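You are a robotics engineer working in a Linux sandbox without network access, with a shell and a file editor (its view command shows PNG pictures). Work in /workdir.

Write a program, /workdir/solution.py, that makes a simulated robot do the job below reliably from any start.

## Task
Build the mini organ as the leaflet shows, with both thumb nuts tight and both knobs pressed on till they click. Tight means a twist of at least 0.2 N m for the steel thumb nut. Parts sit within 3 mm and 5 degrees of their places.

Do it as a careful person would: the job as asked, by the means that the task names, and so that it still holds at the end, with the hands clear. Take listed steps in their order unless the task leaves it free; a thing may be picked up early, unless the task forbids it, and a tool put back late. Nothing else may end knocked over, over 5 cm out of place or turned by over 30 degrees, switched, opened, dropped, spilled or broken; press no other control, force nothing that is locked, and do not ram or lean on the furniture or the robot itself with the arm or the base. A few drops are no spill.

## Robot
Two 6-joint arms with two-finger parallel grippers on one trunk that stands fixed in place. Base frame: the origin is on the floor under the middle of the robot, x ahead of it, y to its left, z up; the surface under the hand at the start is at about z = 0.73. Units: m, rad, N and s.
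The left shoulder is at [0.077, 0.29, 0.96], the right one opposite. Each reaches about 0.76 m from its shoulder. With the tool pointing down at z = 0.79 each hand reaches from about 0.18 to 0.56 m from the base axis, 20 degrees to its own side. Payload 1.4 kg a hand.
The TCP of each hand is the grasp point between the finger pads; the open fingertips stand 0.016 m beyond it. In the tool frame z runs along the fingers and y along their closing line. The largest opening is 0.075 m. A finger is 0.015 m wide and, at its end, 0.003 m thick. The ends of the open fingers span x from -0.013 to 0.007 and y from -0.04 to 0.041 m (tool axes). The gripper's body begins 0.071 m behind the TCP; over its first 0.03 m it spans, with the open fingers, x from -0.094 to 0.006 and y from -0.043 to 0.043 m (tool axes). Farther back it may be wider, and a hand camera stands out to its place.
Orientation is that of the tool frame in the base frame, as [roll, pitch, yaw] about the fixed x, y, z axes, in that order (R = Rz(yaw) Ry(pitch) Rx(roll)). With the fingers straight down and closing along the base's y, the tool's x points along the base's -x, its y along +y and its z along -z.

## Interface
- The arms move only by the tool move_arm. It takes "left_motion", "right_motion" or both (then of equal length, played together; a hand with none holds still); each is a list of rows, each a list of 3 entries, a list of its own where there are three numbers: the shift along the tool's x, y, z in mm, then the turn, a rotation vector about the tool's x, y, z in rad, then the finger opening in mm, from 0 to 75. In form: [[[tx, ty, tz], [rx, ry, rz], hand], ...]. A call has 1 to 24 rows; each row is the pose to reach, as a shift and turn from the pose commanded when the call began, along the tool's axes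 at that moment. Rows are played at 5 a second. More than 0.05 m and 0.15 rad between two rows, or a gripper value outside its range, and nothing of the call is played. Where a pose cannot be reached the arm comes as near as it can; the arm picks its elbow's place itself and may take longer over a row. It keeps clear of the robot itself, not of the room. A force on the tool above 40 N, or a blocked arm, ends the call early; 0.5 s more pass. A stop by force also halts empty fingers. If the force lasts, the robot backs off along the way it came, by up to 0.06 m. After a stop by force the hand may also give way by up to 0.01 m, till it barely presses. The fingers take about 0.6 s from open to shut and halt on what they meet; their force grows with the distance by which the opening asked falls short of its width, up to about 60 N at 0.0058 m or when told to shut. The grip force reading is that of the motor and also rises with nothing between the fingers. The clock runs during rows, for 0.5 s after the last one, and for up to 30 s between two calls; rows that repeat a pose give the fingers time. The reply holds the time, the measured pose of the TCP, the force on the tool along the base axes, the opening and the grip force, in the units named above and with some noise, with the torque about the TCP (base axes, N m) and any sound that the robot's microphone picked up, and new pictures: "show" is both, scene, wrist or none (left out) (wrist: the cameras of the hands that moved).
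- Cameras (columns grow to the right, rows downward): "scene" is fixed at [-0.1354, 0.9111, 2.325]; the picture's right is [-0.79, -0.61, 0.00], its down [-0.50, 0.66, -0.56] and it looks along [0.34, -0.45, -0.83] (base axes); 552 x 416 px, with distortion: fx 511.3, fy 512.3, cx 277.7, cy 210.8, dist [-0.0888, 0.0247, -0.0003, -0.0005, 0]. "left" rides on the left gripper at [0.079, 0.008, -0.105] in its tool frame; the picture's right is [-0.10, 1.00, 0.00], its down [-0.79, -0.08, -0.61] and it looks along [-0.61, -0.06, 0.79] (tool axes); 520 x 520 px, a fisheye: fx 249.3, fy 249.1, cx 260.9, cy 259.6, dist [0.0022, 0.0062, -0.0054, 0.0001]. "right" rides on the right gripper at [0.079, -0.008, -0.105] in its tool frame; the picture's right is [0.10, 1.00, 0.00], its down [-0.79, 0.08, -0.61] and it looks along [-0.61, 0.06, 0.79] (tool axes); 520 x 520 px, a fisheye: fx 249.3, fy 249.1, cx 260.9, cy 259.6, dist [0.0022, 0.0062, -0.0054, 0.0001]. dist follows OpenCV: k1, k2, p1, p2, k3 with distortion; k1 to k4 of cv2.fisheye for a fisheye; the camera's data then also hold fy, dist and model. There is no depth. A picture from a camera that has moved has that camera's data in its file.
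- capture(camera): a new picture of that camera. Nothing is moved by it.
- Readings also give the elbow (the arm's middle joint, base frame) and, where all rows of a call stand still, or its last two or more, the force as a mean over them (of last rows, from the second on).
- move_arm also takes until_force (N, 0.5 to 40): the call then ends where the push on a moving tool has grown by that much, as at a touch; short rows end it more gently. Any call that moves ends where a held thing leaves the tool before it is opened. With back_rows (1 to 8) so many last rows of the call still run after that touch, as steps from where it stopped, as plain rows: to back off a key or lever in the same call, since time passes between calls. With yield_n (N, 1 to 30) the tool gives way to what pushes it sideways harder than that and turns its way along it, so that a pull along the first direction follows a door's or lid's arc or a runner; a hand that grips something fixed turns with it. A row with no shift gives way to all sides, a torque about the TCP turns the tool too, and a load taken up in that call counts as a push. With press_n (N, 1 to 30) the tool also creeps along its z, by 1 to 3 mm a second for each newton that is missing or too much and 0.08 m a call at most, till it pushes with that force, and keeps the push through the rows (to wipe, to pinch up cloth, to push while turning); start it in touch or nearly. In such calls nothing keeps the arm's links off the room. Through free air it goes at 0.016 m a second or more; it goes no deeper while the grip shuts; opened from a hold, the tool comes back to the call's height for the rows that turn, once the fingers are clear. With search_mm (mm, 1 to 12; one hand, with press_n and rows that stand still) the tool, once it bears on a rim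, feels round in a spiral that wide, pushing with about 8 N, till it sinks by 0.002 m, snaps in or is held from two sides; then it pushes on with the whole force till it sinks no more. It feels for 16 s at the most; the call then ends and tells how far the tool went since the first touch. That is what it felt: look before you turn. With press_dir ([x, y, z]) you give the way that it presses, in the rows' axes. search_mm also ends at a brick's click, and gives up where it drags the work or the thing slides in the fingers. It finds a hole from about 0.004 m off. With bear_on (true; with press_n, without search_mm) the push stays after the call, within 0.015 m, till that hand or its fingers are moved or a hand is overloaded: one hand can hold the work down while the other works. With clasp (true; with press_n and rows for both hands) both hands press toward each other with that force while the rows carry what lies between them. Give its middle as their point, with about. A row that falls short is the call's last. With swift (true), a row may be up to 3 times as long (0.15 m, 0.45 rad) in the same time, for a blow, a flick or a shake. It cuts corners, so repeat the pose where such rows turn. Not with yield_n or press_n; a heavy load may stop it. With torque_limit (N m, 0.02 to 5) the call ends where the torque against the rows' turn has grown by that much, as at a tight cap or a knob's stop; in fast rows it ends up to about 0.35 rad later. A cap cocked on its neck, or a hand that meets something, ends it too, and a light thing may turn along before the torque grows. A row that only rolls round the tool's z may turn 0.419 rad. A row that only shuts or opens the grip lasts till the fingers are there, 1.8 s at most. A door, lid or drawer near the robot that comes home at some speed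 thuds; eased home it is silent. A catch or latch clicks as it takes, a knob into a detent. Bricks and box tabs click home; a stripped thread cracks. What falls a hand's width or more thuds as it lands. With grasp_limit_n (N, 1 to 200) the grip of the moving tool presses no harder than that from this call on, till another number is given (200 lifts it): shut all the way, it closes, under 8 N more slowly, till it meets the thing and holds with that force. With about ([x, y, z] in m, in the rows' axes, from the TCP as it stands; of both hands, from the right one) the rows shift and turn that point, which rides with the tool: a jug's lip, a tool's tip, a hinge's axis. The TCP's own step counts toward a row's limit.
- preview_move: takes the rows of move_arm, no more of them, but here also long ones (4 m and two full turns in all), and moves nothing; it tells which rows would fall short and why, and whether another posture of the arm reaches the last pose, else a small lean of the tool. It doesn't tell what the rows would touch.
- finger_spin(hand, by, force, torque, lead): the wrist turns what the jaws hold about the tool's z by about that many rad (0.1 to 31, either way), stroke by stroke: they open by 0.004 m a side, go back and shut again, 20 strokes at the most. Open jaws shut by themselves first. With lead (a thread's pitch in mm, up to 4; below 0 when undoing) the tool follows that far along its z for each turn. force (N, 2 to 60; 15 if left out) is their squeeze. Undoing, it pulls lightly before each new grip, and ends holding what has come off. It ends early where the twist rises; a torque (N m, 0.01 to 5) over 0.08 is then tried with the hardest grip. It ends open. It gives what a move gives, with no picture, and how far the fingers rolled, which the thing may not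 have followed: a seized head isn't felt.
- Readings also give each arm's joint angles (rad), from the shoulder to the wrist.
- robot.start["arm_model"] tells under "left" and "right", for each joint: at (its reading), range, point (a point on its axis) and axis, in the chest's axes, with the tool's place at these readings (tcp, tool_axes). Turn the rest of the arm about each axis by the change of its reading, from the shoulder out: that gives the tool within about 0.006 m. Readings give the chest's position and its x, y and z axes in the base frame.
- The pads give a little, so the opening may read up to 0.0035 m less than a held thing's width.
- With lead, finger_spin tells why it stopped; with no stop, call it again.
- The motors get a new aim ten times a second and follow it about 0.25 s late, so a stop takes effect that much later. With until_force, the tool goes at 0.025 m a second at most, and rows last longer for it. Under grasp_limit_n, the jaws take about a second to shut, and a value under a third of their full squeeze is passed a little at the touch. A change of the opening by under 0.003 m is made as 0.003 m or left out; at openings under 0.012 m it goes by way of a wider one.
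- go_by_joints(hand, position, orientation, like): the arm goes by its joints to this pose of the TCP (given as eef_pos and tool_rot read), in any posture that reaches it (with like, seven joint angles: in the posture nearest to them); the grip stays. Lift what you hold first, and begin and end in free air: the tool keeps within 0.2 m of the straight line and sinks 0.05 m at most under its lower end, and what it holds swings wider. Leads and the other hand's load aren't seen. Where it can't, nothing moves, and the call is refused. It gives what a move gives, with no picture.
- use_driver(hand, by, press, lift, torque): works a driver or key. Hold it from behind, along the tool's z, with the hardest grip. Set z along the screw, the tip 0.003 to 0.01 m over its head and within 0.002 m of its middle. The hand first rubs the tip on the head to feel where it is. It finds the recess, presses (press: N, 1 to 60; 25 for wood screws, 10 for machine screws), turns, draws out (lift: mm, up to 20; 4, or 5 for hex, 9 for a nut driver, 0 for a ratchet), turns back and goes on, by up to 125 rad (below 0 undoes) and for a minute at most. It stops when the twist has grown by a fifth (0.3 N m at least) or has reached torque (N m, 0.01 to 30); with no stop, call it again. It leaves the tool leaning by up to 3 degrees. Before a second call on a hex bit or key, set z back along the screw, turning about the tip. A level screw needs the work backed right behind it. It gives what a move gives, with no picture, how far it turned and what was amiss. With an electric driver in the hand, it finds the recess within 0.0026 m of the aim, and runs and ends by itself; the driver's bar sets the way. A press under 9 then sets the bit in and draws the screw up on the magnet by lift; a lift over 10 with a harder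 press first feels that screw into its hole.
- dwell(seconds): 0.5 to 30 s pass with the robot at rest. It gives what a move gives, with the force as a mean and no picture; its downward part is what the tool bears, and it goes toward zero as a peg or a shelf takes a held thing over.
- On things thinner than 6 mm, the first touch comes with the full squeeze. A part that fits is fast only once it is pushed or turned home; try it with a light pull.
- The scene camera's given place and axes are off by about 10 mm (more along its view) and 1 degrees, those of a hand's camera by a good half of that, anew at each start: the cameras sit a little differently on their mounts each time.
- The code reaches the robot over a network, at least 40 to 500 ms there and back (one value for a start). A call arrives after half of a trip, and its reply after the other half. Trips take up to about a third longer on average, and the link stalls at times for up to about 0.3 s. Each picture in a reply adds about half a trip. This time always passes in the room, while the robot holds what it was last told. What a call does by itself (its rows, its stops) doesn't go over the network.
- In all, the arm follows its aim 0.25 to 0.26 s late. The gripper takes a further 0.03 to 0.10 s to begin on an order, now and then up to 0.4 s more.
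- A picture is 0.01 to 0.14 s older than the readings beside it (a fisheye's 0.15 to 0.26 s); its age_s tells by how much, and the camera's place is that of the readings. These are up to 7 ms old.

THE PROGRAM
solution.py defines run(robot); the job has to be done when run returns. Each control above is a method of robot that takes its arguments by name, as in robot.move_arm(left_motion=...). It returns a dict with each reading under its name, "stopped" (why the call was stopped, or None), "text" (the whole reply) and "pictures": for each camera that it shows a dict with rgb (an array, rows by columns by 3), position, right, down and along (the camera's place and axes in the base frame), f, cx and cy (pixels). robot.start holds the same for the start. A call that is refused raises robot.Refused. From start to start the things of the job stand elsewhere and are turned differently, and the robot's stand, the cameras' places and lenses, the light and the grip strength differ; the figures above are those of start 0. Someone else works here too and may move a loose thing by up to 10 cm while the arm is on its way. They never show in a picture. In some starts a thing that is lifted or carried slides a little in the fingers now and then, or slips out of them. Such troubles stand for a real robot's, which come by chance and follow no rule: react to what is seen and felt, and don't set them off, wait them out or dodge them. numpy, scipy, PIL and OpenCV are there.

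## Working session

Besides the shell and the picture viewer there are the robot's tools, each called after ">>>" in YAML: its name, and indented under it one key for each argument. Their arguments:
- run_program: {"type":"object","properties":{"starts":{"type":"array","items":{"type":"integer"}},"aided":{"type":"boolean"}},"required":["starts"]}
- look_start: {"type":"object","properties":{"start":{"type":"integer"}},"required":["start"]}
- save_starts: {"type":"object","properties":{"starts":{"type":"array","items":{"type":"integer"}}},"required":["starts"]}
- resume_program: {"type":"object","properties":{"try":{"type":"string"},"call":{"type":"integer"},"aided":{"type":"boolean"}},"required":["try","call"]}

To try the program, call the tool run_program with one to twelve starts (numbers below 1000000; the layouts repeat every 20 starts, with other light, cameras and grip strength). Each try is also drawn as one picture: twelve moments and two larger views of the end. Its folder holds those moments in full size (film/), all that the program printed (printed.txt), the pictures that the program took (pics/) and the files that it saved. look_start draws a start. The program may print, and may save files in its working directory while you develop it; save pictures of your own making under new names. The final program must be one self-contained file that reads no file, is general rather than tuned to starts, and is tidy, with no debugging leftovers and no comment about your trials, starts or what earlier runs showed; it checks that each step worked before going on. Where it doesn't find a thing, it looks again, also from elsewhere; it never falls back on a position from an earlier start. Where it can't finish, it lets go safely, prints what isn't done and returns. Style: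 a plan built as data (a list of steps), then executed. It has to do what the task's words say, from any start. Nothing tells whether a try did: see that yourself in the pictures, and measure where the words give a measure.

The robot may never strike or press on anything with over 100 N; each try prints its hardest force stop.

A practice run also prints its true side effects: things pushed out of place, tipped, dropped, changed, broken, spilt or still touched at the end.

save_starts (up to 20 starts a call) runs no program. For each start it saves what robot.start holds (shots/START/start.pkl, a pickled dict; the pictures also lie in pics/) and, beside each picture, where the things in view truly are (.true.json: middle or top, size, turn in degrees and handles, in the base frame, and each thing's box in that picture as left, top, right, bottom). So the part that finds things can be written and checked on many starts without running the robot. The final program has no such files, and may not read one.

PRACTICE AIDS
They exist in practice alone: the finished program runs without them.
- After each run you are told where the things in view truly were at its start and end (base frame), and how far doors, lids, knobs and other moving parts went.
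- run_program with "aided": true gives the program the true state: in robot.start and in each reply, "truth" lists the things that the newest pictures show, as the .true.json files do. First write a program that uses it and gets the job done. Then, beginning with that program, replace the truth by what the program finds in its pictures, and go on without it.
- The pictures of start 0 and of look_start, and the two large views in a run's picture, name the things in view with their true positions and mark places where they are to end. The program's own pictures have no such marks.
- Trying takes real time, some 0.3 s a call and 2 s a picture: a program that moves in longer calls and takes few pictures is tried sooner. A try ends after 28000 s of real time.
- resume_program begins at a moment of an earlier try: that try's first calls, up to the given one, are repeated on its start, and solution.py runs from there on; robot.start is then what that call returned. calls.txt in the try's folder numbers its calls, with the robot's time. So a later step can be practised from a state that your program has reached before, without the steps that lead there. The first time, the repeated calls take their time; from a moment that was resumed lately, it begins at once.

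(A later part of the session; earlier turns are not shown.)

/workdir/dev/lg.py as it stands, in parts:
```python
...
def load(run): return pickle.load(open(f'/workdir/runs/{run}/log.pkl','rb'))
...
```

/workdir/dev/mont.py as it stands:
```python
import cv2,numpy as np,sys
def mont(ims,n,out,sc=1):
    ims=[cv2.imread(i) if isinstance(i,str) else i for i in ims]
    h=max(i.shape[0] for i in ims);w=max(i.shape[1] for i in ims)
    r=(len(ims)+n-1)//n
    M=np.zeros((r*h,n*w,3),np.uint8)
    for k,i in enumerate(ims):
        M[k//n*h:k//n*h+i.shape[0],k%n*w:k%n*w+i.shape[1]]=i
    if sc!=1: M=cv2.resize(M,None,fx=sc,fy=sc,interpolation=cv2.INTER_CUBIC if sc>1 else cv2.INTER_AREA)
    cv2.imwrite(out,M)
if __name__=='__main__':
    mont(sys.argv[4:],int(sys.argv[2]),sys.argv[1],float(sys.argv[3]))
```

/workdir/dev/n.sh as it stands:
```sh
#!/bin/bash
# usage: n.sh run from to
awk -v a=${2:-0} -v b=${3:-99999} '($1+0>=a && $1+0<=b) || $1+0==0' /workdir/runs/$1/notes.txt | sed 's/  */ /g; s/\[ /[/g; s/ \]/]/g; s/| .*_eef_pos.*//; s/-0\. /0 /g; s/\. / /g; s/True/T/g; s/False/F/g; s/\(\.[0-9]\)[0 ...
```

```bash
cd /workdir; cat src/60_motion.py src/80_worker.py src/85_handling.py src/88_building.py
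```

```text
# ---------------------------------------------------------------- moving an arm

WIDE_OPEN = 75.
TRAVEL_HEIGHT = MAT_TOP + 122
CHEST_FRONT, CHEST_TOP = 150., 840.


class Stuck(Exception):
    """Something that was tried has not worked."""


class Arm(Hand):
    """A hand that can be moved. Goals are true poses of the tool; commands are what the robot is told.

    Each joint rests short of its command by a droop that changes slowly, by its friction and by what it pushes.
    """

    FRICTION = np.array([2.6, 5.9, 3., 2.5, 2., 2.8]) / 1000
    STIFFNESS = np.array([80, 80, 80, 10, 10, 10]) * 1000.
    MOST_ROWS = 22
    CORNERS = np.array([*itertools.product((-95, 7), (-48, 48), (-60, -150), [1]), (0, 30, 16, 1), (0, -30, 16, 1)])

    def __init__(self, robot, belief, name):
        super().__init__(belief, robot.start, name)
        self.robot, self.reply = robot, robot.start
        self.command, self.opening = self.reading, WIDE_OPEN
        self.droop, self.trail = np.zeros(6), np.zeros(6)

    def strain(self, tools):
        """How awkward each of a stack of tool poses is; endless where it cannot be taken."""
        tools = np.reshape(tools, (-1, 4, 4))
        joints = self.chain.solve(shift(*-self.errors[:3]) @ tools) - self.joint_errors(self.chain.home)
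        spare = np.minimum(joints - self.chain.limits[:, 0], self.chain.limits[:, 1] - joints).min(1) - 0.04
        bent = joints[:, 2] - 0.58
        corners = tools @ np.c_[self.mount[:, 3], self.CORNERS.T]
        off_chest = np.hypot((corners[:, 0] - CHEST_FRONT).clip(0), (corners[:, 2] - CHEST_TOP).clip(0))
        own_side = tools[:, 1, 3] * self.side + 220
        margins = np.array([spare / 0.15, bent / 0.4, (off_chest[:, 0] - 36) / 25, (off_chest.min(1) - 16) / 25, own_side / 100])
        return np.where((margins > 0).all(0), 3 * ((1 - margins).clip(0) ** 2).sum(0), np.inf)

    def joints_for(self, tool):
        """The joint readings at which the tool truly has a pose."""
        reading = tool @ inverse(self.pose) @ self.reading
        for _ in range(4):
            reading = reading @ inverse(self.corrected(reading, self.chain.solve(reading)[0])) @ tool
        return self.chain.solve(reading)[0]

    def trailing(self, trail, change):
        """How far friction keeps the joints behind their command, once that has changed by so much."""
        full = self.FRICTION * np.sign(change)
        return full + (trail - full) * np.exp(-abs(change) / (1.5 * self.FRICTION))

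    def yielding(self, joints, push):
        """How far the joints give while the fingertips push with a force."""
        tool, points, axes = self.chain.forward(joints)
        return np.cross(axes, apply(tool, (0, 0, FINGER_TIP - 5)) - points) @ push / self.STIFFNESS

    def take_reply(self, reply):
        """Takes in the readings, and tells whether the call ran to its end."""
        self.reply = reply
        self.take_readings(reply)
        if reply['stopped'] or 'as far as' in reply['text']:
            self.command, self.droop, self.trail = self.reading, np.zeros(6), np.zeros(6)
            return False
        return True

    def play(self, commands, touching=False, **options):
        """Sends one call of rows. Unless the hand may touch something, the droop is learnt from it."""
        steps = [offset(self.command, command) for command in commands]
        told = self.chain.solve([self.command] + commands)
        rows = [[step[:3].tolist(), step[3:].tolist(), float(self.opening)] for step in steps]
        reply = self.robot.move_arm(**{self.name + '_motion': rows}, **options)
        self.command = pose(commands[-1][:3, 3], rot(rotvec(commands[-1])))
        if not self.take_reply(reply):
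            return False
        for change in np.diff(told, axis=0):
            self.trail = self.trailing(self.trail, change)
        if not touching:
            surplus = told[-1] - self.chain.solve(self.reading)[0] - self.trail - self.droop
            self.droop = (self.droop + min(0.4 + length(told[-1] - told[0]), 0.8) * surplus).clip(-0.04, 0.04)
        return True

    def legs(self, start, end, pace):
        """Eased rows from one command to another, in pieces that fit into a call."""
        first, last = self.chain.solve([start, end])
        wrist = apply(inverse(self.chain.tool), self.chain.centre)
        errors = [offset(self.chain.forward(joints)[0], frame) for joints, frame in ((first, start), (last, end))]

        def between(share):
            frame = nudged(self.chain.forward(first + share * (last - first))[0], errors[0] + share * (errors[1] - errors[0]))
            straight = start + share * (end - start)
            return shift(*apply(straight - frame, wrist)[:2], (straight - frame)[2, 3]) @ frame

        swing = 8 * max(length(offset(between(n / 8), between((n + 1) / 8))[3:]) for n in range(8))
        needed = np.pi / 2 * max(length((end - start)[:3, 3]) / pace, swing / 0.14)
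        count = max(needed, min(1 + 3 * np.sqrt(needed), 10))
        pieces = int(np.ceil(count / self.MOST_ROWS))
        eased = (1 - np.cos(np.linspace(0, np.pi, int(np.ceil(count / pieces)) + 1)[1:])) / 2
        return [[between((piece + share) / pieces) for share in eased] for piece in range(pieces)]

    def go(self, *tools, push=(0, 0, 0), pace=40., touching=False, **options):
        """Goes through the poses, coming to rest at each, and tells whether nothing stopped it."""
        touching = touching or any(push)
        start, trail, rows = self.command, self.trail, []
        for tool in tools:
            wanted, told = self.joints_for(tool), self.chain.solve(start)[0]
            aim, joints = wanted + self.droop + self.yielding(wanted, push), told
            for _ in range(8):
                joints = aim + self.trailing(trail, joints - told)
            end = self.chain.forward(joints.clip(*(self.chain.limits + (0.02, -0.02)).T))[0]
            for leg in self.legs(start, end, pace):
                if len(rows + leg) > self.MOST_ROWS:
                    if not self.play(rows, touching):
                        return False
                    rows = []
                rows += leg
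            start, trail = end, self.trailing(trail, joints - told)
        return self.play(rows + rows[-1:], touching, **options)

    def travel(self, tool, **options):
        """Goes to a pose by way of the free air over the table."""
        far = length((tool - self.pose)[:2, 3]) > 25 or length(offset(self.pose, tool)[3:]) > 0.2
        above = [shift(z=TRAVEL_HEIGHT - end[2, 3]) @ end for end in (self.pose, tool) if far and end[2, 3] < TRAVEL_HEIGHT - 12]
        return self.go(*above, tool, **options)

    def rise(self, **options):
        return self.go(shift(z=max(TRAVEL_HEIGHT - self.pose[2, 3], 10)) @ self.pose, **options)

    def miss(self, tool):
        """Where the fingertips are, from where a pose of the tool would have them."""
        return apply(self.pose - tool, (0, 0, FINGER_TIP))

    def set_fingers(self, opening, **options):
        self.opening = min(opening, WIDE_OPEN)
        return self.play([self.command], touching=True, **options)

    def spin(self, **options):
        """Turns what is between the fingers, stroke by stroke."""
        self.take_reply(self.robot.finger_spin(hand=self.name, **options))
        self.command, self.opening = self.chain.forward(self.chain.solve(self.reading)[0] + self.droop)[0], self.gap

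    def picture(self):
        """The picture that came with the last move, or else a new one."""
        pictures, self.reply = self.reply.get('pictures') or {}, dict(self.reply, pictures=None)
        return pictures.get(self.name) or self.robot.capture(camera=self.name)['pictures'][self.name]

    def viewpoint(self, place, yaw):
        """A pose from which the camera looks down on a place, as nearly along the yaw as is easy."""
        options = list(itertools.product(range(-120, 241, 40), range(-20, 41, 10), range(-90, 91, 30)))
        tools = np.array([flat(*place[:2], MAT_TOP + 140 + max(pitch, 0), yaw + aside * DEG) @ shift(-back) @ pointing(0, pitch * DEG)
                          for back, pitch, aside in options])
        costs = self.strain(tools) + abs(np.array(options)) @ (1 / 100, 1 / 60, 1 / 60)
        sights = unit(np.einsum('nji,nj->ni', (tools @ self.mount)[:, :3, :3], (*place[:2], MAT_TOP) - (tools @ self.mount)[:, :3, 3]))
        costs += 10 * (0.8 - sights[:, 2]).clip(0)
        return tools[costs.argmin()] if np.isfinite(costs.min()) else None

    def park(self):
        rest = shift(270, self.side * 400, MAT_TOP + 200) @ pointing(self.side * 0.3, 0.15)
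        if length((rest - self.pose)[:3, 3]) > 30:
            self.travel(rest)


# ---------------------------------------------------------------- looking around

class Watcher:
    """Both arms, and what they know about the scene."""

    # Places to look at on each side, from the case as it is first found: ahead, outward, and the outward yaw.
    SURVEY = [(-60, 40, -20), (-110, 130, -70), (-100, 250, 0), (-90, 390, 50), (70, 390, 10), (70, 250, -30)]

    def __init__(self, robot):
        self.belief = Belief()
        self.scene = Scene(self.belief)
        self.arms = [Arm(robot, self.belief, name) for name in ('left', 'right')]

    def look(self, arm, search=False, also=()):
        """Learns from a picture. It is searched for all things if asked, and otherwise for those just lost."""
        look, known = Look(self.scene, arm, arm.picture()), len(self.scene.things)
        if arm.finger_views < 6 and arm.gap > WIDE_OPEN - 2:
            look.follow_fingers()
        look.follow_all()
        for thing in also:
            look.follow(thing, (spread(3, 3),))
        if not self.scene.case:
            look.discover_case()
        if search and self.scene.case:
            self.scene.mat.add(look.view, arm.camera)
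            look.discover(PATCHES[1:])
        elif len(self.scene.things) < known:
            look.discover(self.scene.missing())
        return look

    def give_way_to(self, arm):
        for other in self.arms:
            if other is not arm:
                other.park()

    def look_at(self, arm, place, yaw, search=True):
        tool = arm.viewpoint(place, yaw)
        if tool is not None:
            self.give_way_to(arm)
            arm.opening = WIDE_OPEN
            arm.travel(tool, show='wrist')
            self.look(arm, search)

    def survey(self):
        for y, x in itertools.product((30, 180, -150), (420, 520, 320)):
            if not self.scene.case:
                self.look_at(self.arms[y < 0], (x, y), 0, search=False)
        if not self.scene.case:
            raise Stuck('the case is not to be seen')
        middle = self.scene.case.pose[:2, 3]
        for arm in self.arms:
            for ahead, outward, yaw in self.SURVEY:
                self.look_at(arm, middle + (ahead, outward * arm.side), yaw * DEG * arm.side)
        self.search(self.scene.mat.tour(), lambda: not self.scene.missing())

    def search(self, places, found):
        """Looks at one place after the other till the test is met."""
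        for place in places:
            if not found():
                note('search', place, [p.kinds[0] for p in self.scene.missing()])
                self.look_at(self.arms[int(place[1] < 0)], place, 0)

    def around_loss(self):
        """Places near the one where a thing was last lost, each given only once."""
        place, self.scene.last_loss = self.scene.last_loss, None
        return [] if place is None else [place[:2] + step for step in ((0, 0), (60, 90), (-60, 90), (-60, -90), (60, -90))]


# ---------------------------------------------------------------- handling things

class Handler(Watcher):
    """Takes things up and puts them down."""

    GRIPS = {'strip': 18, 'board': 40}

    def __init__(self, robot):
        super().__init__(robot)
        self.planner = Planner(self.scene, self.arms)

    def approach(self, move):
        """Brings the open fingers to both sides of a thing; False if it is not as it was thought to be."""
        arm, thing, planned = move.arm, move.thing, move.thing.pose
        self.give_way_to(arm)
        arm.opening = WIDE_OPEN
        top = apply(planned, thing.shape.corners)[:, 2].max() - apply(planned @ move.taken, (0, 0, FINGER_TIP))[2]
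        for height, way in ((HOVER, arm.travel), (min(top, 20) + 6, arm.go)):
            way(shift(z=height) @ thing.pose @ move.taken, show='wrist')
            found = thing in self.look(arm).found
            note('pick', thing.kind, found, 'moved', offset(planned, thing.pose) / spread(1, 1), 'miss', arm.miss(shift(z=height) @ thing.pose @ move.taken))
            if not found or (abs(offset(planned, thing.pose)) > spread(10, 12)).any():
                return False
            if length(arm.miss(shift(z=height) @ thing.pose @ move.taken)) > 0.3 * height + 6:
                raise Stuck(f'the {arm.name} hand does not get to the {thing.kind}')
            arm.opening, room = self.planner.opening(thing, thing.pose, move.taken, move.grasp.width)
            if room < 5 and height == HOVER:
                arm.set_fingers(arm.opening)
        for _ in range(2):
            if abs(arm.miss(shift(z=height) @ thing.pose @ move.taken) @ arm.pose[:3, 1]) > 0.5 * room:
                arm.go(shift(z=height - 2) @ thing.pose @ move.taken)
        arm.go(thing.pose @ move.taken, touching=True)
        return length(arm.miss(thing.pose @ move.taken)) < 4

    def pick(self, move):
        """Takes hold of a thing, and tells whether that worked."""
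        arm, thing, width = move.arm, move.thing, move.grasp.width
        if not self.approach(move):
            return False
        arm.set_fingers(0, grasp_limit_n=self.GRIPS.get(thing.kind, 55))
        error = offset(arm.pose @ shift(z=FINGER_TIP), thing.pose @ move.taken @ shift(z=FINGER_TIP))
        note('shut', error / spread(1, 1), 'gap %.1f of %.1f' % (arm.gap, width), arm.reply[arm.name + '_grip_force'])
        if not -4 < arm.gap - width < 2:
            arm.set_fingers(max(arm.gap, width) + 7)
            arm.rise()
            return False
        slid = nudged(shift(z=FINGER_TIP), error * (1, 0, 1, 0, 1, 0)) @ shift(z=-FINGER_TIP)
        thing.pass_to(arm, slid @ inverse(move.grasp.tool), spread(1, 1))
        return True

    def carry(self, move, way, frame, **options):
        """Moves the held thing to a pose in one of the arm's ways, and looks at it there."""
        arm, thing = move.arm, move.thing
        way(frame @ inverse(self.as_held(move)), show='wrist', **options)
        if arm.gap < move.grasp.width - 5:
            self.scene.forget(thing)
            raise Stuck(f'the {thing.kind} has slipped out of the fingers')
        look = self.look(arm)
        note('carry', 'FT'[thing in look.found] + 'FT'[self.scene.case in look.found], offset(inverse(move.grasp.tool), thing.local) / spread(1, 1), *(['at', offset(self.scene.case.pose @ move.seat, thing.pose) / spread(1, 1)] if move.seat is not None else []))
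        return look

    @staticmethod
    def slide(move):
        """How the held thing has shifted and turned between the pads."""
        pads = shift(z=FINGER_TIP - 5)
        return offset(pads, move.thing.local @ move.grasp.tool @ pads)

    def as_held(self, move):
        """The thing's pose in the hand, without a wide swing, which setting it down undoes."""
        slide, pads = self.slide(move), shift(z=FINGER_TIP - 5)
        if length(slide[3:]) < 10 * DEG:
            return move.thing.local
        return pads @ shift(*slide[:3]) @ inverse(move.grasp.tool @ pads)

    def put(self, move):
        arm, thing, place = move.arm, move.thing, move.place @ move.grasp.rest
        self.carry(move, arm.travel, shift(z=45) @ place)
        arm.go(shift(z=-0.8) @ place @ inverse(self.as_held(move)), touching=True)
        resting = arm.pose @ self.as_held(move)
        thing.pass_to(None, flat(*resting[:2, 3], MAT_TOP, heading(resting)), spread((2, 2, 0.3), (0.3, 0.3, 2)))
        arm.set_fingers(self.planner.opening(thing, place, move.grasp.tool, move.grasp.width)[0])
        arm.rise(show='wrist')
        self.look(arm)

    def rake(self, move):
        arm, thing = move.arm, move.thing
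        self.give_way_to(arm)
        arm.opening = WIDE_OPEN
        arm.travel(shift(z=HOVER) @ thing.pose @ move.taken, show='wrist')
        if thing in self.look(arm).found:
            step = (move.place - thing.pose)[:2, 3]
            arm.go(thing.pose @ move.taken, touching=True)
            arm.go(shift(*step + 12 * unit(step)) @ thing.pose @ move.taken, pace=15, touching=True)
            thing.pass_to(None, move.place, spread((6, 6, 0.3), (0.3, 0.3, 5)))
            arm.go(shift(*-6 * unit(step), 25) @ arm.pose)
            self.look_at(arm, move.place[:2, 3], 0)

    def pull(self, move):
        """Draws the case over the mat."""
        arm, case = move.arm, move.thing
        goal = move.place @ inverse(case.local)
        arm.go(goal, push=4 * unit((goal - arm.pose)[:3, 3]), pace=12)
        note('pulled', arm.miss(goal), offset(goal, arm.pose)[3:] / DEG, arm.reply[arm.name + '_contact_force'])
        arm.go(shift(*arm.miss(goal)[:2]) @ goal, touching=True)
        case.pass_to(None, flat(*case.pose[:2, 3], MAT_TOP, heading(case.pose)), spread((5, 5, 0.2), (0.1, 0.1, 4)))
        arm.set_fingers(move.grasp.width + 10)
        arm.rise()
        self.look_at(arm, case.pose[:2, 3] - (40, 0), 0, search=False)
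        note('case at', case.pose[:3, 3], heading(case.pose) / DEG)


# ---------------------------------------------------------------- building

class Builder(Handler):
    """Fits the parts into the case."""

    # How far over its seat a part first meets the pins that guide it, and where these enter it.
    ENTRIES = {'board': (7, [(0, 66, 0), (0, -66, 0)]), 'strip': (3.5, [(0, 85, 0), (0, -85, 0)]),
               **dict.fromkeys(WHITE_KEYS, (21, [(58.1, 0, 0), (-51.9, 0, 0)])), 'black key': (21, [(34.7, 0, 0), (-46, 0, 0)]),
               'cover': (23, [(0, STUD_Y, 0), (0, -STUD_Y, 0)]), 'nut': (10, [(0, 0, 0)]), 'knob': (10, [(0, 0, 0)])}

    def clear_way(self, thing, place):
        """Puts aside all that lies between a thing and a place."""
        for _ in range(12):
            self.search(self.around_loss(), lambda: not self.scene.missing())
            others = self.planner.in_the_way(thing, place)
            if not others:
                return
            move = self.choose(others, None, [self.planner.swept(thing, place)])
            if not move:
                break
            if self.pick(move):
                self.put(move)
        raise Stuck(f'the way for the {thing.kind} cannot be cleared')

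    def bring_near(self):
        """Draws the case to where both hands can work on it from above."""
        place = self.planner.handy_place()
        note('handy', place[:2, 3], 'from', self.scene.case.pose[:2, 3])
        for _ in range(3):
            if length((place - self.scene.case.pose)[:2, 3]) > 9:
                self.clear_way(self.scene.case, place)
                move = self.planner.plan_pull(place)
                if move and self.pick(move):
                    self.pull(move)

    def get_at(self, thing, looked):
        """Looks closely at a thing that cannot be taken or, if that has been done, rakes it nearer."""
        if not looked:
            thing.best_view = 0.
            return self.look_at(self.arms[int(thing.pose[1, 3] < 0)], thing.pose[:2, 3], 0)
        move = self.planner.plan_rake(thing)
        if not move:
            raise Stuck(f'the {thing.kind} cannot be reached')
        note('RAKE', move.place[:2, 3])
        self.clear_way(thing, move.place)
        self.rake(move)

    def choose(self, things, seat, reserved=()):
        move = None
        for thing in things:
            move = self.planner.plan(thing, seat, reserved, move.cost if move else np.inf) or move
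        note('PLAN', move and (move.thing.kind, move.thing.pose[:2, 3].round().tolist(), move.arm.name, 'cost %.1f' % move.cost, apply(move.grasp.tool, (0, 0, 16)).round().tolist(), 'pitch %.0f' % (lean(move.grasp.tool) / -DEG + 180), move.place is not None and move.place[:2, 3].round().tolist()))
        return move

    def fetch(self, kind, seat):
        """Takes up a thing of a kind so that it can be seated, and tells how."""
        looked = False
        for _ in range(8):
            self.search(self.around_loss(), lambda: not self.scene.missing())
            self.search(self.scene.mat.tour(), lambda: self.scene.loose(kind))
            if not self.scene.loose(kind):
                raise Stuck(f'no {kind} is to be seen')
            move = self.choose(self.scene.loose(kind), seat)
            if not move:
                self.get_at(self.scene.loose(kind)[0], looked)
                looked = True
                continue
            origin = move.thing.pose
            if self.pick(move):
                if move.place is None:
                    return move._replace(place=origin)
                self.put(move)
        raise Stuck(f'the {kind} could not be taken up')

    def over_seat(self, move, height):
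        return self.scene.case.pose @ shift(z=height) @ move.seat

    def misfit(self, move):
        """Where the thing's holes are, from their places on the seat."""
        holes = self.ENTRIES[move.thing.kind][1]
        return apply(inverse(self.over_seat(move, 0)) @ move.thing.pose, holes) - holes

    def line_up(self, move):
        """Brings the held thing just over its pins, or puts it back if it has slid too far in the fingers."""
        arm, entry = move.arm, self.ENTRIES[move.thing.kind][0]
        self.carry(move, arm.travel, self.over_seat(move, entry + 28))
        if (abs(self.slide(move)) > spread((12, 5, 6), 10)).any():
            self.put(move)
            raise Stuck(f'the {move.thing.kind} has slid in the fingers')
        for height in (4, 3, 2.5, 2):
            self.carry(move, arm.go, self.over_seat(move, entry + height))
            if abs(self.misfit(move)[:, :2]).max() < 1.1:
                break

    def lower(self, move, heights):
        for height in heights:
            self.carry(move, move.arm.go, self.over_seat(move, height), touching=True)
            if self.misfit(move)[:, 2].max() > max(height, 0) + 3.2:
                return False
        return True

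    def let_go(self, move):
        arm, thing = move.arm, move.thing
        thing.pass_to(self.scene.case, move.seat, spread(1, 1))
        arm.set_fingers(move.grasp.width + 4)
        arm.rise(show='wrist')
        look = self.look(arm, also=[thing])
        note('SEATED', thing.kind, thing in look.found, offset(move.seat, thing.local) / spread(1, 1))

    def insert(self, kind, seat):
        move = self.fetch(kind, seat)
        entry, drop = self.ENTRIES[kind][0], self.planner.drop(move.thing, move.seat, move.grasp)
        for _ in range(4):
            self.line_up(move)
            if self.lower(move, [entry - 7] * (entry > 15) + [drop - 1]):
                break
        self.let_go(move)
```

```bash
cd /workdir; wc -l runs/011_*/notes.txt; W=170 dev/n.sh 011_start1 60
```

```text
   68 runs/011_start0/notes.txt
   58 runs/011_start1/notes.txt
   70 runs/011_start11/notes.txt
   57 runs/011_start12/notes.txt
   57 runs/011_start14/notes.txt
  115 runs/011_start18/notes.txt
   90 runs/011_start19/notes.txt
  109 runs/011_start2/notes.txt
  156 runs/011_start3/notes.txt
   76 runs/011_start4/notes.txt
   73 runs/011_start8/notes.txt
  929 total
 60 184 carry TT [-0.4 -0.6 0.5 0 1.5 0.] at [-1.7 -1 14.2 0 0.6 0.4]
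 61 186 carry TT [-0.5 -0.8 0.7 -0.2 1.8 0.] at [-1.1 -0.8 13.3 -0.2 0.4 0.]
 62 188 carry TT [-0.5 -0.9 0.8 -0.3 1.9 0.] at [-0.7 0.4 13.2 0 0.4 -0.]
 63 190 carry TT [-0.4 -0.8 0.7 -0.2 1.7 0.] at [0.4 0.6 9 0.1 -0.2 -0.1]
 63 190 down tool over seat [-1 -0.7 -8.2 1.8 0.7 0.1] F [-1.2, -0.9, -0.2] M [-0.02, -0.04, 0.06] gap 22.3
 64 191 carry TT [-0.4 -1 1.1 0.1 2.3 -0.] at [-0.1 -1.1 6.6 0.1 0.7 0.3]
 64 191 down tool over seat [0 0.3 -5.5 1.4 0.8 -0.3] F [-1.0, -1.2, 1.1] M [0.23, -0.32, -0.06] gap 22.3
 65 252 SPIN 
 65 252 spun tool over seat [-1.3 1.6 1.3 2.6 0.3 86.] F [-0.8, -0.6, 0.5] M [-0.01, -0.01, 0.03] gap 75.0
 66 252 nut T [[-2.7 -0.5 7.4]]
 67 328 SPIN 
 67 328 spun tool over seat [-2.9 0.8 1.2 1.8 0 111.7] F [-0.8, -0.1, -0.8] M [0.01, -0.01, 0.01] gap 75.0
 68 328 nut T [[-3 1.5 6.6]]
 69 397 SPIN 
 69 397 spun tool over seat [-4.5 2.1 0 1.3 -0.1 111.4] F [-1.1, -0.5, 0.0] M [0.0, 0.02, 0.04] gap 74.5
 70 397 nut T [[-4 3 6.5]]
 72 401 SEATED nut T [-3.7 3 6.7 -1.6 -0.9 0.3]
 72 401 end cpu 30.0
```

```bash
cd /workdir; W=170 dev/n.sh 011_start1 38 60; echo; tail -12 runs/011_start1/calls.txt | cut -c1-400; sed -n 1,60p dev/rec.py
```

```text
 39 125 SEATED board T [0.1 0.5 -0.4 0 0.4 -0.]
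 39 125 PLAN ('cover', [467.0, -209.0], 'right', 'cost 1.0', [0.0, 0.0, 4.0], 'pitch 20', F)
 41 133 things + [] - ['black key', 'black key']
 41 133 pick cover T moved [-0.1 0.1 0.1 0 0 0.] miss [-2.4 -1.6 -2.7]
 42 136 pick cover T moved [-0.1 0.2 0.2 0.1 0 0.1] miss [-0.4 -0.7 -0.8]
 44 139 shut [-0.2 -0.5 -0.6 0.2 0.1 -0.2] gap 57.3 of 58.5 50.4
 45 144 carry TT [0 -0.2 -1.6 0 -1.3 0.2] at [-2.6 -1.2 44.6 -0.4 -0.8 0.1]
 46 146 carry TT [0.1 -0.2 -1.7 -0.1 -1.4 0.2] at [-1.4 0.9 27.1 -0.3 -0.2 0.1]
 47 148 carry TT [0.1 -0.2 -1.7 -0.1 -1.5 0.2] at [-0.4 -0.6 24.2 -0.2 0.3 -0.1]
 48 149 carry TT [0.1 -0.2 -1.7 -0.1 -1.7 0.2] at [0.2 -0.1 15.4 0 -0.1 -0.]
 49 152 carry TT [0.1 -0.2 -1.8 -0.1 -1.5 0.2] at [0.3 0 1.2 -0.1 0.2 0.]
 51 155 SEATED cover T [0.2 -0.2 -0.2 0.1 -0.3 -0.1]
 51 155 search [242.7 -194.3] ['black key']
 52 160 things + ['black key', 'black key'] - []
 52 160 PLAN ('nut', [250.0, 253.0], 'left', 'cost 0.0', [0.0, 0.0, 4.0], 'pitch 0', F)
 55 171 pick nut T moved [-0.2 -0.1 0 0 0 2.1] miss [0.6 0.3 0.2]
 56 174 pick nut T moved [-0.4 -0.3 0 0.1 0.1 1.3] miss [-0.6 -0.6 -1.1]
 58 177 shut [0.2 -0.4 0 0.2 0.2 -0.2] gap 22.3 of 24.0 50.1
 59 182 carry TT [-0.3 -0.3 0.2 0.1 1.1 -0.] at [-0.5 0.1 39.7 0.4 1.2 -0.4]
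 60 184 carry TT [-0.4 -0.6 0.5 0 1.5 0.] at [-1.7 -1 14.2 0 0.6 0.4]

61 185.9 s move_arm
62 187.7 s move_arm
63 189.6 s move_arm
64 191.4 s move_arm
65 251.8 s finger_spin
66 252.1 s capture
67 328.0 s finger_spin
68 328.2 s capture
69 396.9 s finger_spin
70 397.1 s capture
71 398.9 s move_arm
72 400.9 s move_arm

# ================= development recorder
import os as _os, pickle as _pk, time as _time, traceback as _tb
np.set_printoptions(precision=1, suppress=True, linewidth=200)
cv2.setNumThreads(1)
try:
    import ctypes as _ct
        for _n in ('scipy_openblas_set_num_threads64_', 'scipy_openblas_set_num_threads', 'openblas_set_num_threads'):
            if hasattr(_ct.CDLL(_l), _n): getattr(_ct.CDLL(_l), _n)(1)
except Exception: pass
class Rec:
    me = None
    def __init__(s, robot):
        s.r, s.start, s.Refused, s.n, s.t, s.picn = robot, robot.start, robot.Refused, 0, robot.start.get('t', 0), {'left': 0, 'right': 0}
        s.f = open('rec.pkl', 'wb'); s.txt = open('notes.txt', 'w'); Rec.me = s; s.put('start', {}, robot.start)
    def put(s, name, kw, d):
        d = dict(d); pics = d.get('pictures') or {}
        for k in pics: s.picn[k] = s.n
        d['pictures'] = {k: dict(v, rgb=cv2.imencode('.png', v['rgb'])[1]) for k, v in pics.items()}
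        s.t = d.get('t', s.t); _pk.dump(('call', s.n, name, kw, d), s.f); s.f.flush()
        if d.get('stopped') or 'as far as' in d.get('text', ''): note('STOP', name, d.get('stopped'), d['text'][:200].replace('\n', ' | '))
        for line in d.get('text', '').split('\n'):
            if 'sound' in line or 'click' in line or 'thud' in line: note('SOUND', line[:150])
    def __getattr__(s, name):
        if name.startswith('__'): raise AttributeError(name)
        def call(**kw):
            d = getattr(s.r, name)(**kw); s.n += 1; s.put(name, kw, d); return d
        return call
def note(*a):
    if Rec.me: print('%3d %5.0f' % (Rec.me.n, Rec.me.t), *a, file=Rec.me.txt, flush=True)
    else: print(*a)
class _P(_pk.Pickler):
    def persistent_id(s, o):
        if o is Rec.me and o is not None: return ('robot',)
        if isinstance(o, type) and globals().get(o.__name__) is o: return ('cls', o.__name__)
def unsnap(path, robot):
    class U(_pk.Unpickler):
        def persistent_load(s, p): return robot if p[0] == 'robot' else globals()[p[1]]
    return U(open(path, 'rb')).load()
def snap(w, extra=None):
    with open('snap_%04d.pkl' % Rec.me.n, 'wb') as f: _P(f).dump((w, extra))
_look = Watcher.look
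def _look2(self, arm, *a, **k):
    t0 = _time.process_time(); before = list(self.scene.things); look = _look(self, arm, *a, **k)
    ms = [dict(kind=t.kind, parent=getattr(t.parent, 'kind', t.parent and 'hand'), ok=look.believable(t.kind, m), pose=m.pose, step=m.step, uv=m.search_lines()[0] if len(m.index) else [], hits=getattr(m, 'hits', []),
               sc=[m.edges, m.paint, m.clear, m.holes, m.shown, m.surprise]) for t, m in look.matches.items()]
    if before != self.scene.things: note('things +', [t.kind for t in self.scene.things if t not in before], '-', [t.kind for t in before if t not in self.scene.things])
    if Rec.me: _pk.dump(('look', Rec.me.picn[arm.name], arm.name, ms, dict(camera=arm.camera, tool=arm.pose, gap=arm.gap, errors=arm.errors.copy(), things=[(t.kind, t.pose, getattr(t.parent, 'kind', t.parent and 'hand')) for t in self.scene.things], cpu=_time.process_time() - t0)), Rec.me.f)
    return look
Watcher.look = _look2
START = int((_os.getcwd().split('start') + ['0'])[1].split('_')[0] or 0)
def run(robot):
    r = Rec(robot)
    try: experiment(r)
    except Exception: note(_tb.format_exc()); print(_tb.format_exc()[-400:])
    note('end cpu', _time.process_time()); r.f.close(); print('calls', r.n, 't', r.t, 'cpu %.0f' % _time.process_time())
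```

```bash
cd /workdir; cat > dev/txt.py <<'E'
import pickle,sys
def calls(run):
    f=open(f'/workdir/runs/{run}/rec.pkl','rb')
    while True:
        try: r=pickle.load(f)
        except Exception: return
        if r[0]=='call': yield r
if __name__=='__main__':
    run=sys.argv[1].replace('.','_start');want=[int(x) for x in sys.argv[2:]]
    for _,n,name,kw,d in calls(run):
        if n in want: print(n,name,{k:v for k,v in kw.items() if 'motion' not in k},'|',' ; '.join(l for l in d['text'].split('\n') if not any(w in l for w in('elbow','chest','tool_rot'))))
E
python dev/txt.py 011.1 64 65 67 69; for s in 12 8; do W=170 dev/n.sh 011_start$s | tail -22; done
```

```text
64 move_arm {'show': 'wrist'} | t: 191.4 ; left_eef_pos: [0.4378, 0.168, 0.8166] ; left_contact_force: [-1.0, -1.2, 1.1] ; left_wrist_torque: [0.23, -0.32, -0.06] ; left_finger_gap: 0.0223 ; left_grip_force: 50.0 ; left_joint angles: [0.347, 0.75, 0.0, 1.445, 0.908, 1.55, -0.185] ; right_eef_pos: [0.2738, -0.3997, 0.9397] ; right_contact_force: [-0.4, 2.1, 0.0] ; right_wrist_torque: [0.01, -0.01, 0.0] ; right_finger_gap: 0.075 ; right_grip_force: 0.0 ; right_joint angles: [-0.45, -0.103, 0.0, 2.068, 1.023, 1.513, -0.141] ; left joints allow a turn about the tool's z of: [1.92, -2.269]
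65 finger_spin {'hand': 'left', 'by': 6.3, 'force': 20, 'torque': 0.3, 'lead': 1.0} | t: 251.8 ; left_eef_pos: [0.4383, 0.1654, 0.8126] ; left_contact_force: [-0.8, -0.6, 0.5] ; left_mean force: [-0.84, 0.68, -0.21] ; left_wrist_torque: [-0.01, -0.01, 0.03] ; left_finger_gap: 0.075 ; left_grip_force: 0.1 ; left_joint angles: [0.443, 0.609, 0.0, 1.709, 0.796, 1.55, -1.604] ; right_eef_pos: [0.2744, -0.3999, 0.94] ; right_contact_force: [-0.5, 0.6, 0.8] ; right_mean force: [-0.22, 0.3, -0.1] ; right_wrist_torque: [0.02, -0.04, 0.04] ; right_finger_gap: 0.075 ; right_grip_force: 0.1 ; right_joint angles: [-0.45, -0.101, 0.0, 2.065, 1.023, 1.513, -0.141] ; fingers rolled: 1.623 ; strokes: 4
67 finger_spin {'hand': 'left', 'by': 31, 'force': 20, 'torque': 0.3, 'lead': 1.0} | t: 328.0 ; left_eef_pos: [0.4402, 0.1654, 0.8137] ; left_contact_force: [-0.8, -0.1, -0.8] ; left_mean force: [-1.25, 0.51, -0.02] ; left_wrist_torque: [0.01, -0.01, 0.01] ; left_finger_gap: 0.075 ; left_grip_force: 0.1 ; left_joint angles: [0.433, 0.546, 0.0, 1.815, 0.744, 1.559, -2.058] ; right_eef_pos: [0.2744, -0.4, 0.94] ; right_contact_force: [0.3, -0.1, 0.0] ; right_mean force: [-0.05, 0.32, 0.11] ; right_wrist_torque: [0.03, 0.01, -0.03] ; right_finger_gap: 0.075 ; right_grip_force: 0.1 ; right_joint angles: [-0.45, -0.101, 0.0, 2.065, 1.025, 1.513, -0.143] ; fingers rolled: 0.052 ; strokes: 3
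69 finger_spin {'hand': 'left', 'by': 31, 'force': 20, 'torque': 0.3, 'lead': 1.0} | t: 396.9 ; left_eef_pos: [0.4411, 0.1641, 0.8145] ; left_contact_force: [-1.1, -0.5, 0.0] ; left_mean force: [-1.35, 0.82, 0.38] ; left_wrist_torque: [0.0, 0.02, 0.04] ; left_finger_gap: 0.0745 ; left_grip_force: 0.1 ; left_joint angles: [0.435, 0.546, 0.0, 1.812, 0.742, 1.56, -2.054] ; right_eef_pos: [0.2744, -0.3999, 0.9399] ; right_contact_force: [-0.8, 0.2, 0.6] ; right_mean force: [0.04, -0.05, -0.03] ; right_wrist_torque: [-0.01, 0.01, -0.02] ; right_finger_gap: 0.075 ; right_grip_force: 0.2 ; right_joint angles: [-0.45, -0.101, 0.0, 2.065, 1.025, 1.513, -0.143] ; fingers rolled: 0.052 ; strokes: 3
 44 133 things + ['nut'] - []
 44 133 PLAN ('nut', [334.0, 462.0], 'left', 'cost 0.0', [0.0, 0.0, 4.0], 'pitch 0', F)
 46 140 pick nut T moved [-0.2 0 0.2 0.1 0.1 0.] miss [0.2 2.3 -1.8]
 47 142 pick nut T moved [-0.4 -0.1 0.4 0.2 0.2 0.] miss [-0.7 0.5 0.1]
 49 146 shut [1.2 0.5 0.9 -0.1 0 0.1] gap 22.2 of 24.0 55.2
 52 156 carry TF [-0.2 -1.1 0 -0.8 0.2 -0.] at [-1.1 2.3 41.2 -0.2 0.8 0.3]
 53 159 carry TT [-0.4 -1.6 0.4 -1.3 0.4 -0.] at [0.7 0.1 14.9 -0.8 0.3 -0.3]
 54 161 carry TT [-0.5 -1.7 0.4 -1.4 0.5 -0.] at [-0.1 -0.6 10.2 -0.4 0.3 -0.2]
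 54 161 down tool over seat [-0.7 -0.4 -9.8 0.2 -1 0.2] F [-1.6, 0.2, 0.7] M [-0.01, 0.0, 0.0] gap 22.2
 55 162 carry TT [-0.5 -1.9 0.7 -1.7 0.7 -0.] at [-0.6 -1.8 8.9 -0.4 0.4 0.2]
 55 162 down tool over seat [0.3 0.2 -8.2 0.3 -1.3 -0.2] F [-1.2, -0.1, 0.5] M [0.04, 0.01, 0.03] gap 22.2
 56 237 SPIN 
 56 237 spun tool over seat [1.8 1 1.6 1.6 -0.9 55.] F [-0.7, 0.9, 0.5] M [0.05, -0.01, 0.01] gap 74.6
 57 237 nut T [[-1.8 -0.4 7.8]]
 58 315 SPIN 
 58 315 spun tool over seat [1 5.1 -2.9 0.6 -1.4 53.] F [0.6, -0.5, 0.6] M [0.03, 0.01, 0.03] gap 75.0
 59 315 nut T [[-3.5 0.1 8.]]
 60 393 SPIN 
 60 393 spun tool over seat [-2.3 4.2 1.5 1.3 -1.1 55.7] F [0.1, 1.0, 0.1] M [0.0, 0.01, 0.0] gap 74.6
 61 393 nut T [[-3.8 1.2 7.5]]
 63 396 SEATED nut T [-2.6 1.6 6.4 -2 -2 -2.9]
 63 396 end cpu 29.0
 60 230 PLAN ('nut', [302.0, 411.0], 'left', 'cost 0.0', [0.0, 0.0, 4.0], 'pitch 0', F)
 62 240 pick nut T moved [-0.2 -0.2 0 0 0.2 0.1] miss [-3.6 -1.2 -1.1]
 63 243 pick nut T moved [-0.1 -0.2 0.1 0 0.4 0.5] miss [-2.1 -1.2 -0.7]
 65 246 shut [0.7 0.7 -0.9 0 0.3 0.3] gap 22.4 of 24.0 56.0
 66 252 carry TT [1.3 -0.3 1.8 1.2 -0.3 0.] at [-2.6 0.6 37.7 0.8 0.2 0.5]
 67 254 carry TF [1.6 -0.2 2.4 1.8 -0.3 0.] at [-1.4 0.6 13.5 0.9 -0.1 -0.2]
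 68 256 carry TF [1.8 -0.1 2.7 2.1 -0.4 0.] at [-0.2 0.6 12.7 0.3 -0.1 -0.3]
 69 258 carry TT [2.1 -0.2 3.1 2.1 -0.5 0.] at [0.3 -0.9 10.3 -0.2 -0.1 0.1]
 69 258 down tool over seat [-1.7 0 -7.2 -2.3 -0.4 -0.1] F [-0.1, 0.0, 1.0] M [0.01, -0.03, 0.0] gap 22.4
 70 260 carry TT [2.5 -0.2 3.5 2.3 -0.8 -0.] at [0.7 -0.9 10.8 -0.1 -0.4 0.1]
 70 260 down tool over seat [-1.7 0.1 -7.3 -2.4 -0.4 -0.1] F [-0.7, -0.6, 4.2] M [-0.05, 0.04, -0.07] gap 22.4
 71 322 SPIN 
 71 322 spun tool over seat [-1.4 -0.3 4.6 -1.8 1.6 49.8] F [0.2, -0.1, 0.8] M [0.01, -0.03, 0.01] gap 75.0
 72 322 nut T [[0.7 -1.2 7.7]]
 73 399 SPIN 
 73 399 spun tool over seat [-1.4 -4.2 0.6 -2.1 2.2 50.1] F [-0.5, 0.4, 0.0] M [-0.01, 0.01, 0.02] gap 75.0
 74 399 nut T [[0 -0.5 7.1]]
 75 474 SPIN 
 75 474 spun tool over seat [-4.9 -5 3.7 -2.2 2.5 50.9] F [1.2, -0.1, 0.4] M [-0.05, 0.02, 0.0] gap 74.8
 76 474 nut T [[-0.4 -0.5 7.3]]
 78 478 SEATED nut T [-0.7 0.7 4.3 1.6 0.6 -0.]
 78 478 end cpu 53.5
```

```bash
cd /workdir; python dev/txt.py 011.12 56 58 60 | sed 's/right_eef.*fingers rolled/ rolled/'; python dev/txt.py 011.8 71 73 75| sed 's/right_eef.*fingers rolled/ rolled/'; cat src/20_things.py; cd dev; python v.py -s 2 -n 3 -c 130,390,130,390 -r 011.1:64,66,72 011.8:70,72,78; ls ../runs/011_start1 ../runs/011_start1/film
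```

```text
56 finger_spin {'hand': 'left', 'by': 6.3, 'force': 20, 'torque': 0.3, 'lead': 1.0} | t: 236.6 ; left_eef_pos: [0.4472, 0.1225, 0.8124] ; left_contact_force: [-0.7, 0.9, 0.5] ; left_mean force: [-1.35, 1.16, 0.76] ; left_wrist_torque: [0.05, -0.01, 0.01] ; left_finger_gap: 0.0746 ; left_grip_force: 0.0 ; left_joint angles: [0.52, 0.646, 0.0, 1.655, 0.831, 1.567, -2.046] ;  rolled: 0.576 ; strokes: 4
58 finger_spin {'hand': 'left', 'by': 31, 'force': 20, 'torque': 0.3, 'lead': 1.0} | t: 314.7 ; left_eef_pos: [0.4507, 0.1206, 0.8163] ; left_contact_force: [0.6, -0.5, 0.6] ; left_mean force: [0.78, -0.49, 0.02] ; left_wrist_torque: [0.03, 0.01, 0.03] ; left_finger_gap: 0.075 ; left_grip_force: 0.2 ; left_joint angles: [0.517, 0.642, 0.0, 1.642, 0.829, 1.555, -2.018] ;  rolled: 0.052 ; strokes: 3
60 finger_spin {'hand': 'left', 'by': 31, 'force': 20, 'torque': 0.3, 'lead': 1.0} | t: 392.6 ; left_eef_pos: [0.4495, 0.1169, 0.812] ; left_contact_force: [0.1, 1.0, 0.1] ; left_mean force: [-0.47, 0.36, 0.35] ; left_wrist_torque: [0.0, 0.01, 0.0] ; left_finger_gap: 0.0746 ; left_grip_force: 0.1 ; left_joint angles: [0.527, 0.654, 0.0, 1.639, 0.833, 1.562, -2.056] ;  rolled: 0.052 ; strokes: 3
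71 finger_spin {'hand': 'left', 'by': 6.3, 'force': 20, 'torque': 0.3, 'lead': 1.0} | t: 321.7 ; left_eef_pos: [0.4463, 0.1785, 0.8021] ; left_contact_force: [0.2, -0.1, 0.8] ; left_mean force: [-0.35, 0.07, 0.3] ; left_wrist_torque: [0.01, -0.03, 0.01] ; left_finger_gap: 0.075 ; left_grip_force: 0.0 ; left_joint angles: [0.396, 0.606, 0.0, 1.765, 0.777, 1.559, -2.054] ;  rolled: 0.559 ; strokes: 3
73 finger_spin {'hand': 'left', 'by': 31, 'force': 20, 'torque': 0.3, 'lead': 1.0} | t: 398.8 ; left_eef_pos: [0.4421, 0.1791, 0.8052] ; left_contact_force: [-0.5, 0.4, 0.0] ; left_mean force: [-0.13, 0.48, -0.17] ; left_wrist_torque: [-0.01, 0.01, 0.02] ; left_finger_gap: 0.075 ; left_grip_force: 0.1 ; left_joint angles: [0.403, 0.586, 0.0, 1.787, 0.773, 1.569, -2.051] ;  rolled: 0.052 ; strokes: 3
75 finger_spin {'hand': 'left', 'by': 31, 'force': 20, 'torque': 0.3, 'lead': 1.0} | t: 473.6 ; left_eef_pos: [0.4411, 0.1753, 0.8021] ; left_contact_force: [1.2, -0.1, 0.4] ; left_mean force: [0.59, -0.21, 0.25] ; left_wrist_torque: [-0.05, 0.02, 0.0] ; left_finger_gap: 0.0748 ; left_grip_force: 0.1 ; left_joint angles: [0.414, 0.592, 0.0, 1.792, 0.761, 1.571, -2.056] ;  rolled: 0.052 ; strokes: 3
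# ---------------------------------------------------------------- the things of the job

MAT_TOP, MAT_THICKNESS = 738., 8.
FINGER_TIP = 16.
KEY_PITCH = 23.5
WHITE_PLACES = [82.25 - KEY_PITCH * number for number in range(8)]
BLACK_PLACES = [70.5, 47., 0., -23.5, -47.]
STUD_X, STUD_Y = 61.2, 106.
SHAFT_X, SHAFT_Y = 72., 35.

# How far the tail of each white key is cut back on the left and on the right.
TAIL_CUTS = {'C/F key': (0, 5.7), 'D/G/A key': (5.7, 5.7), 'E/B key': (5.7, 0), 'high C key': (0, 0)}


def case_shape():
    across = (-94.5, 94.5)
    solids = [box((-92, 92), across, (4.5, 12), 'orange'), box((37, 51), across, (12, 20), 'felt'),
              box((-92, -86), across, (12, 24), 'red'), box((86, 92), across, (12, 42.6), None),
              box((-70, 70), (-90, 90), (0, 4.5), None, False)]
    for side in (1, -1):
        cheek = (side * 94.5, side * 117.7)
        solids += [box((31, 92), cheek, (4.5, 42.8), 'brown'), box((-91.8, 31), cheek, (4.5, 34.5), 'brown'),
                   post(STUD_X, side * STUD_Y, [(42.8, 2.8), (62, 2.8)], None, 8),
                   post(SHAFT_X, side * 66, [(12, 5), (15, 5)], None, 8)]
        solids += [box((x - 1.5, x + 1.5), (side * 70.4, side * 94.5), (12, 15), None) for x in (-38.3, -19.7)]
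    return Shape(solids, 4.)


def pin_rows():
    return [box((x - 1.7, x + 1.7), ys, (12, top), None) for x, ys, top in ((44, (-84, 84), 41), (-10, (-49, 72), 30), (-66, (-84, 84), 30))]


def white_key_shape(left, right):
    return Shape([box((-70, -25.2), (-11.15, 11.15), (0, 16), 'white'),
                  box((-25.2, 70), (right - 11.15, 11.15 - left), (0, 16), 'white'), hole(58.1, 0, 16, 2.05)])


def black_key_shape():
    cap = [(x, y, z) for x, z in ((-46.5, 16), (20.5, 16), (-41.1, 26.8), (20.5, 26.8)) for y in (5.1, -5.1)]
    return Shape([box((-46.5, 46.5), (-5.1, 5.1), (0, 16), 'black'), Solid(cap, 'black'), hole(34.7, 0, 16, 2)], 2.)


def board_shape():
    solids = [box((-11, 11), (-75, 75), (0, 1.3), 'green'), box((-6.8, 6.8), (-11.9, 11.9), (1.3, 14), 'black')]
    for y in (SHAFT_Y, -SHAFT_Y):
        solids += [box((-8, 8), (y - 8, y + 8), (1.3, 23), None), post(0, y, [(23, 2.9), (49.5, 2.9)], None, 8)]
    return Shape(solids)


def cover_shape():
    holes = [hole(x, side * y, 12, radius) for x, y, radius in ((0, STUD_Y, 3.3), (11, SHAFT_Y, 4.1)) for side in (1, -1)]
    return Shape([box((-29.2, 29.3), (-117.8, 117.8), (0, 12), 'red')] + holes, 4.)


def nut_shape():
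    """Only its top is traced, since its flanks mirror whatever lies around."""
    return Shape([post(0, 0, [(0, 6), (3, 6)], None, 8, False), post(0, 0, [(3, 12), (13.95, 12)], None, 16, False),
                  post(0, 0, [(13.95, 12.1), (14, 12.1)], 'grey', 32), hole(0, 0, 14, 3.05)])


def finger_solids(gap, tip):
    """Both fingers in the tool's frame, from levels of z, the range of x and the range of y beyond the gap."""
    levels = ((tip, 6.5, -5.6, -0.1, 2.65), (-12.5, 6, -28.4, 0.7, 7.4), (-53, 6.1, -66.4, 3.45, 23.8), (-62.3, 6.1, -66.4, 3.45, 23.8))
    return [Solid([(x, sign * (gap / 2 + y), level[0]) for level in pair for x in level[1:3] for y in level[3:]], 'finger')
            for sign in (1, -1) for pair in zip(levels, levels[1:])]


@lru_cache(maxsize=None)
def finger_shape(gap, side):
    """What a hand's camera sees of that hand: the fingers and the rack that drives one of them."""
    return Shape(finger_solids(gap, 13) + [box((-30, 6.1), (side * (gap / 2 - 33.5), side * (gap / 2 + 24)), (-74, -63), None, False),
                                           box((-70, -22), (-46, 46), (-103, -63), None, False)], 2.)


@lru_cache(maxsize=None)
def gripper_shape(gap):
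    """All of a hand that could run into something: fingers, body and camera."""
    return Shape(finger_solids(gap, FINGER_TIP) + [box((-95, 7), (-50, 50), (-150, -63), None),
                                                   box((58, 100), (-28, 28), (-128, -88), None)], 4.)


SHAPES = {
    'case': case_shape(),
    'board': board_shape(),
    'strip': Shape([box((-6.9, 6.9), (-92.5, 92.5), (0, 6), 'blue')]),
    **{kind: white_key_shape(*cuts) for kind, cuts in TAIL_CUTS.items()},
    'black key': black_key_shape(),
    'cover': cover_shape(),
    'nut': nut_shape(),
    'knob': Shape([post(0, 0, [(0, 10.75), (15.8, 10.75)], 'white', 32), post(0, 0, [(15.4, 7.7), (15.81, 7.7)], 'grey')]),
}
OBSTACLES = {**SHAPES, 'case': Shape(SHAPES['case'].solids + pin_rows(), 4.)}
WHITE_KEYS = tuple(TAIL_CUTS)
ROUND = ('nut', 'knob')

PARTS = Counter({'board': 1, 'strip': 1, 'C/F key': 2, 'D/G/A key': 3, 'E/B key': 2, 'high C key': 1, 'black key': 5,
                 'cover': 1, 'nut': 2, 'knob': 2})

# How things are first noticed: the kinds that look alike, a paint, the heights at which it shows, the x and y
# ranges that it fills, how far outside of these the ground should show, and how much of it.
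Patch = namedtuple('Patch', 'kinds paint heights xs ys margin ground')
PATCHES = [
    Patch(('case',), 'orange', (12,), (-84, 35), (-92, 92), 35, 0),
    Patch(('cover',), 'red', (2, 12), (-28, 28), (-116, 116), 8, 0.4),
    Patch(WHITE_KEYS, 'pale', (5, 16), (-68, 68), (-4, 4), 13, 0.55),
    Patch(('strip',), 'blue', (6,), (-5, 5), (-90, 90), 9, 0.5),
    Patch(('board',), 'green', (1,), (-9, 9), (-73, 73), 7, 0.4),
    Patch(('black key',), 'black', (22,), (-44, 44), (-3, 3), 10, 0.5),
    Patch(ROUND, 'pale', (12,), (-6, 6), (-6, 6), 12, 0.65),
]


../runs/011_start1:
calls.txt
film
film.png
notes.txt
pics
printed.txt
rec.pkl
snap_0015.pkl
snap_0027.pkl
snap_0039.pkl
snap_0051.pkl
snap_0064.pkl
snap_0072.pkl
solution.py

../runs/011_start1/film:
00_0s.png
01_16s.png
02_39s.png
03_57s.png
04_79s.png
05_91s.png
06_115s.png
07_131s.png
08_155s.png
09_174s.png
10_328s.png
11_401s.png
```

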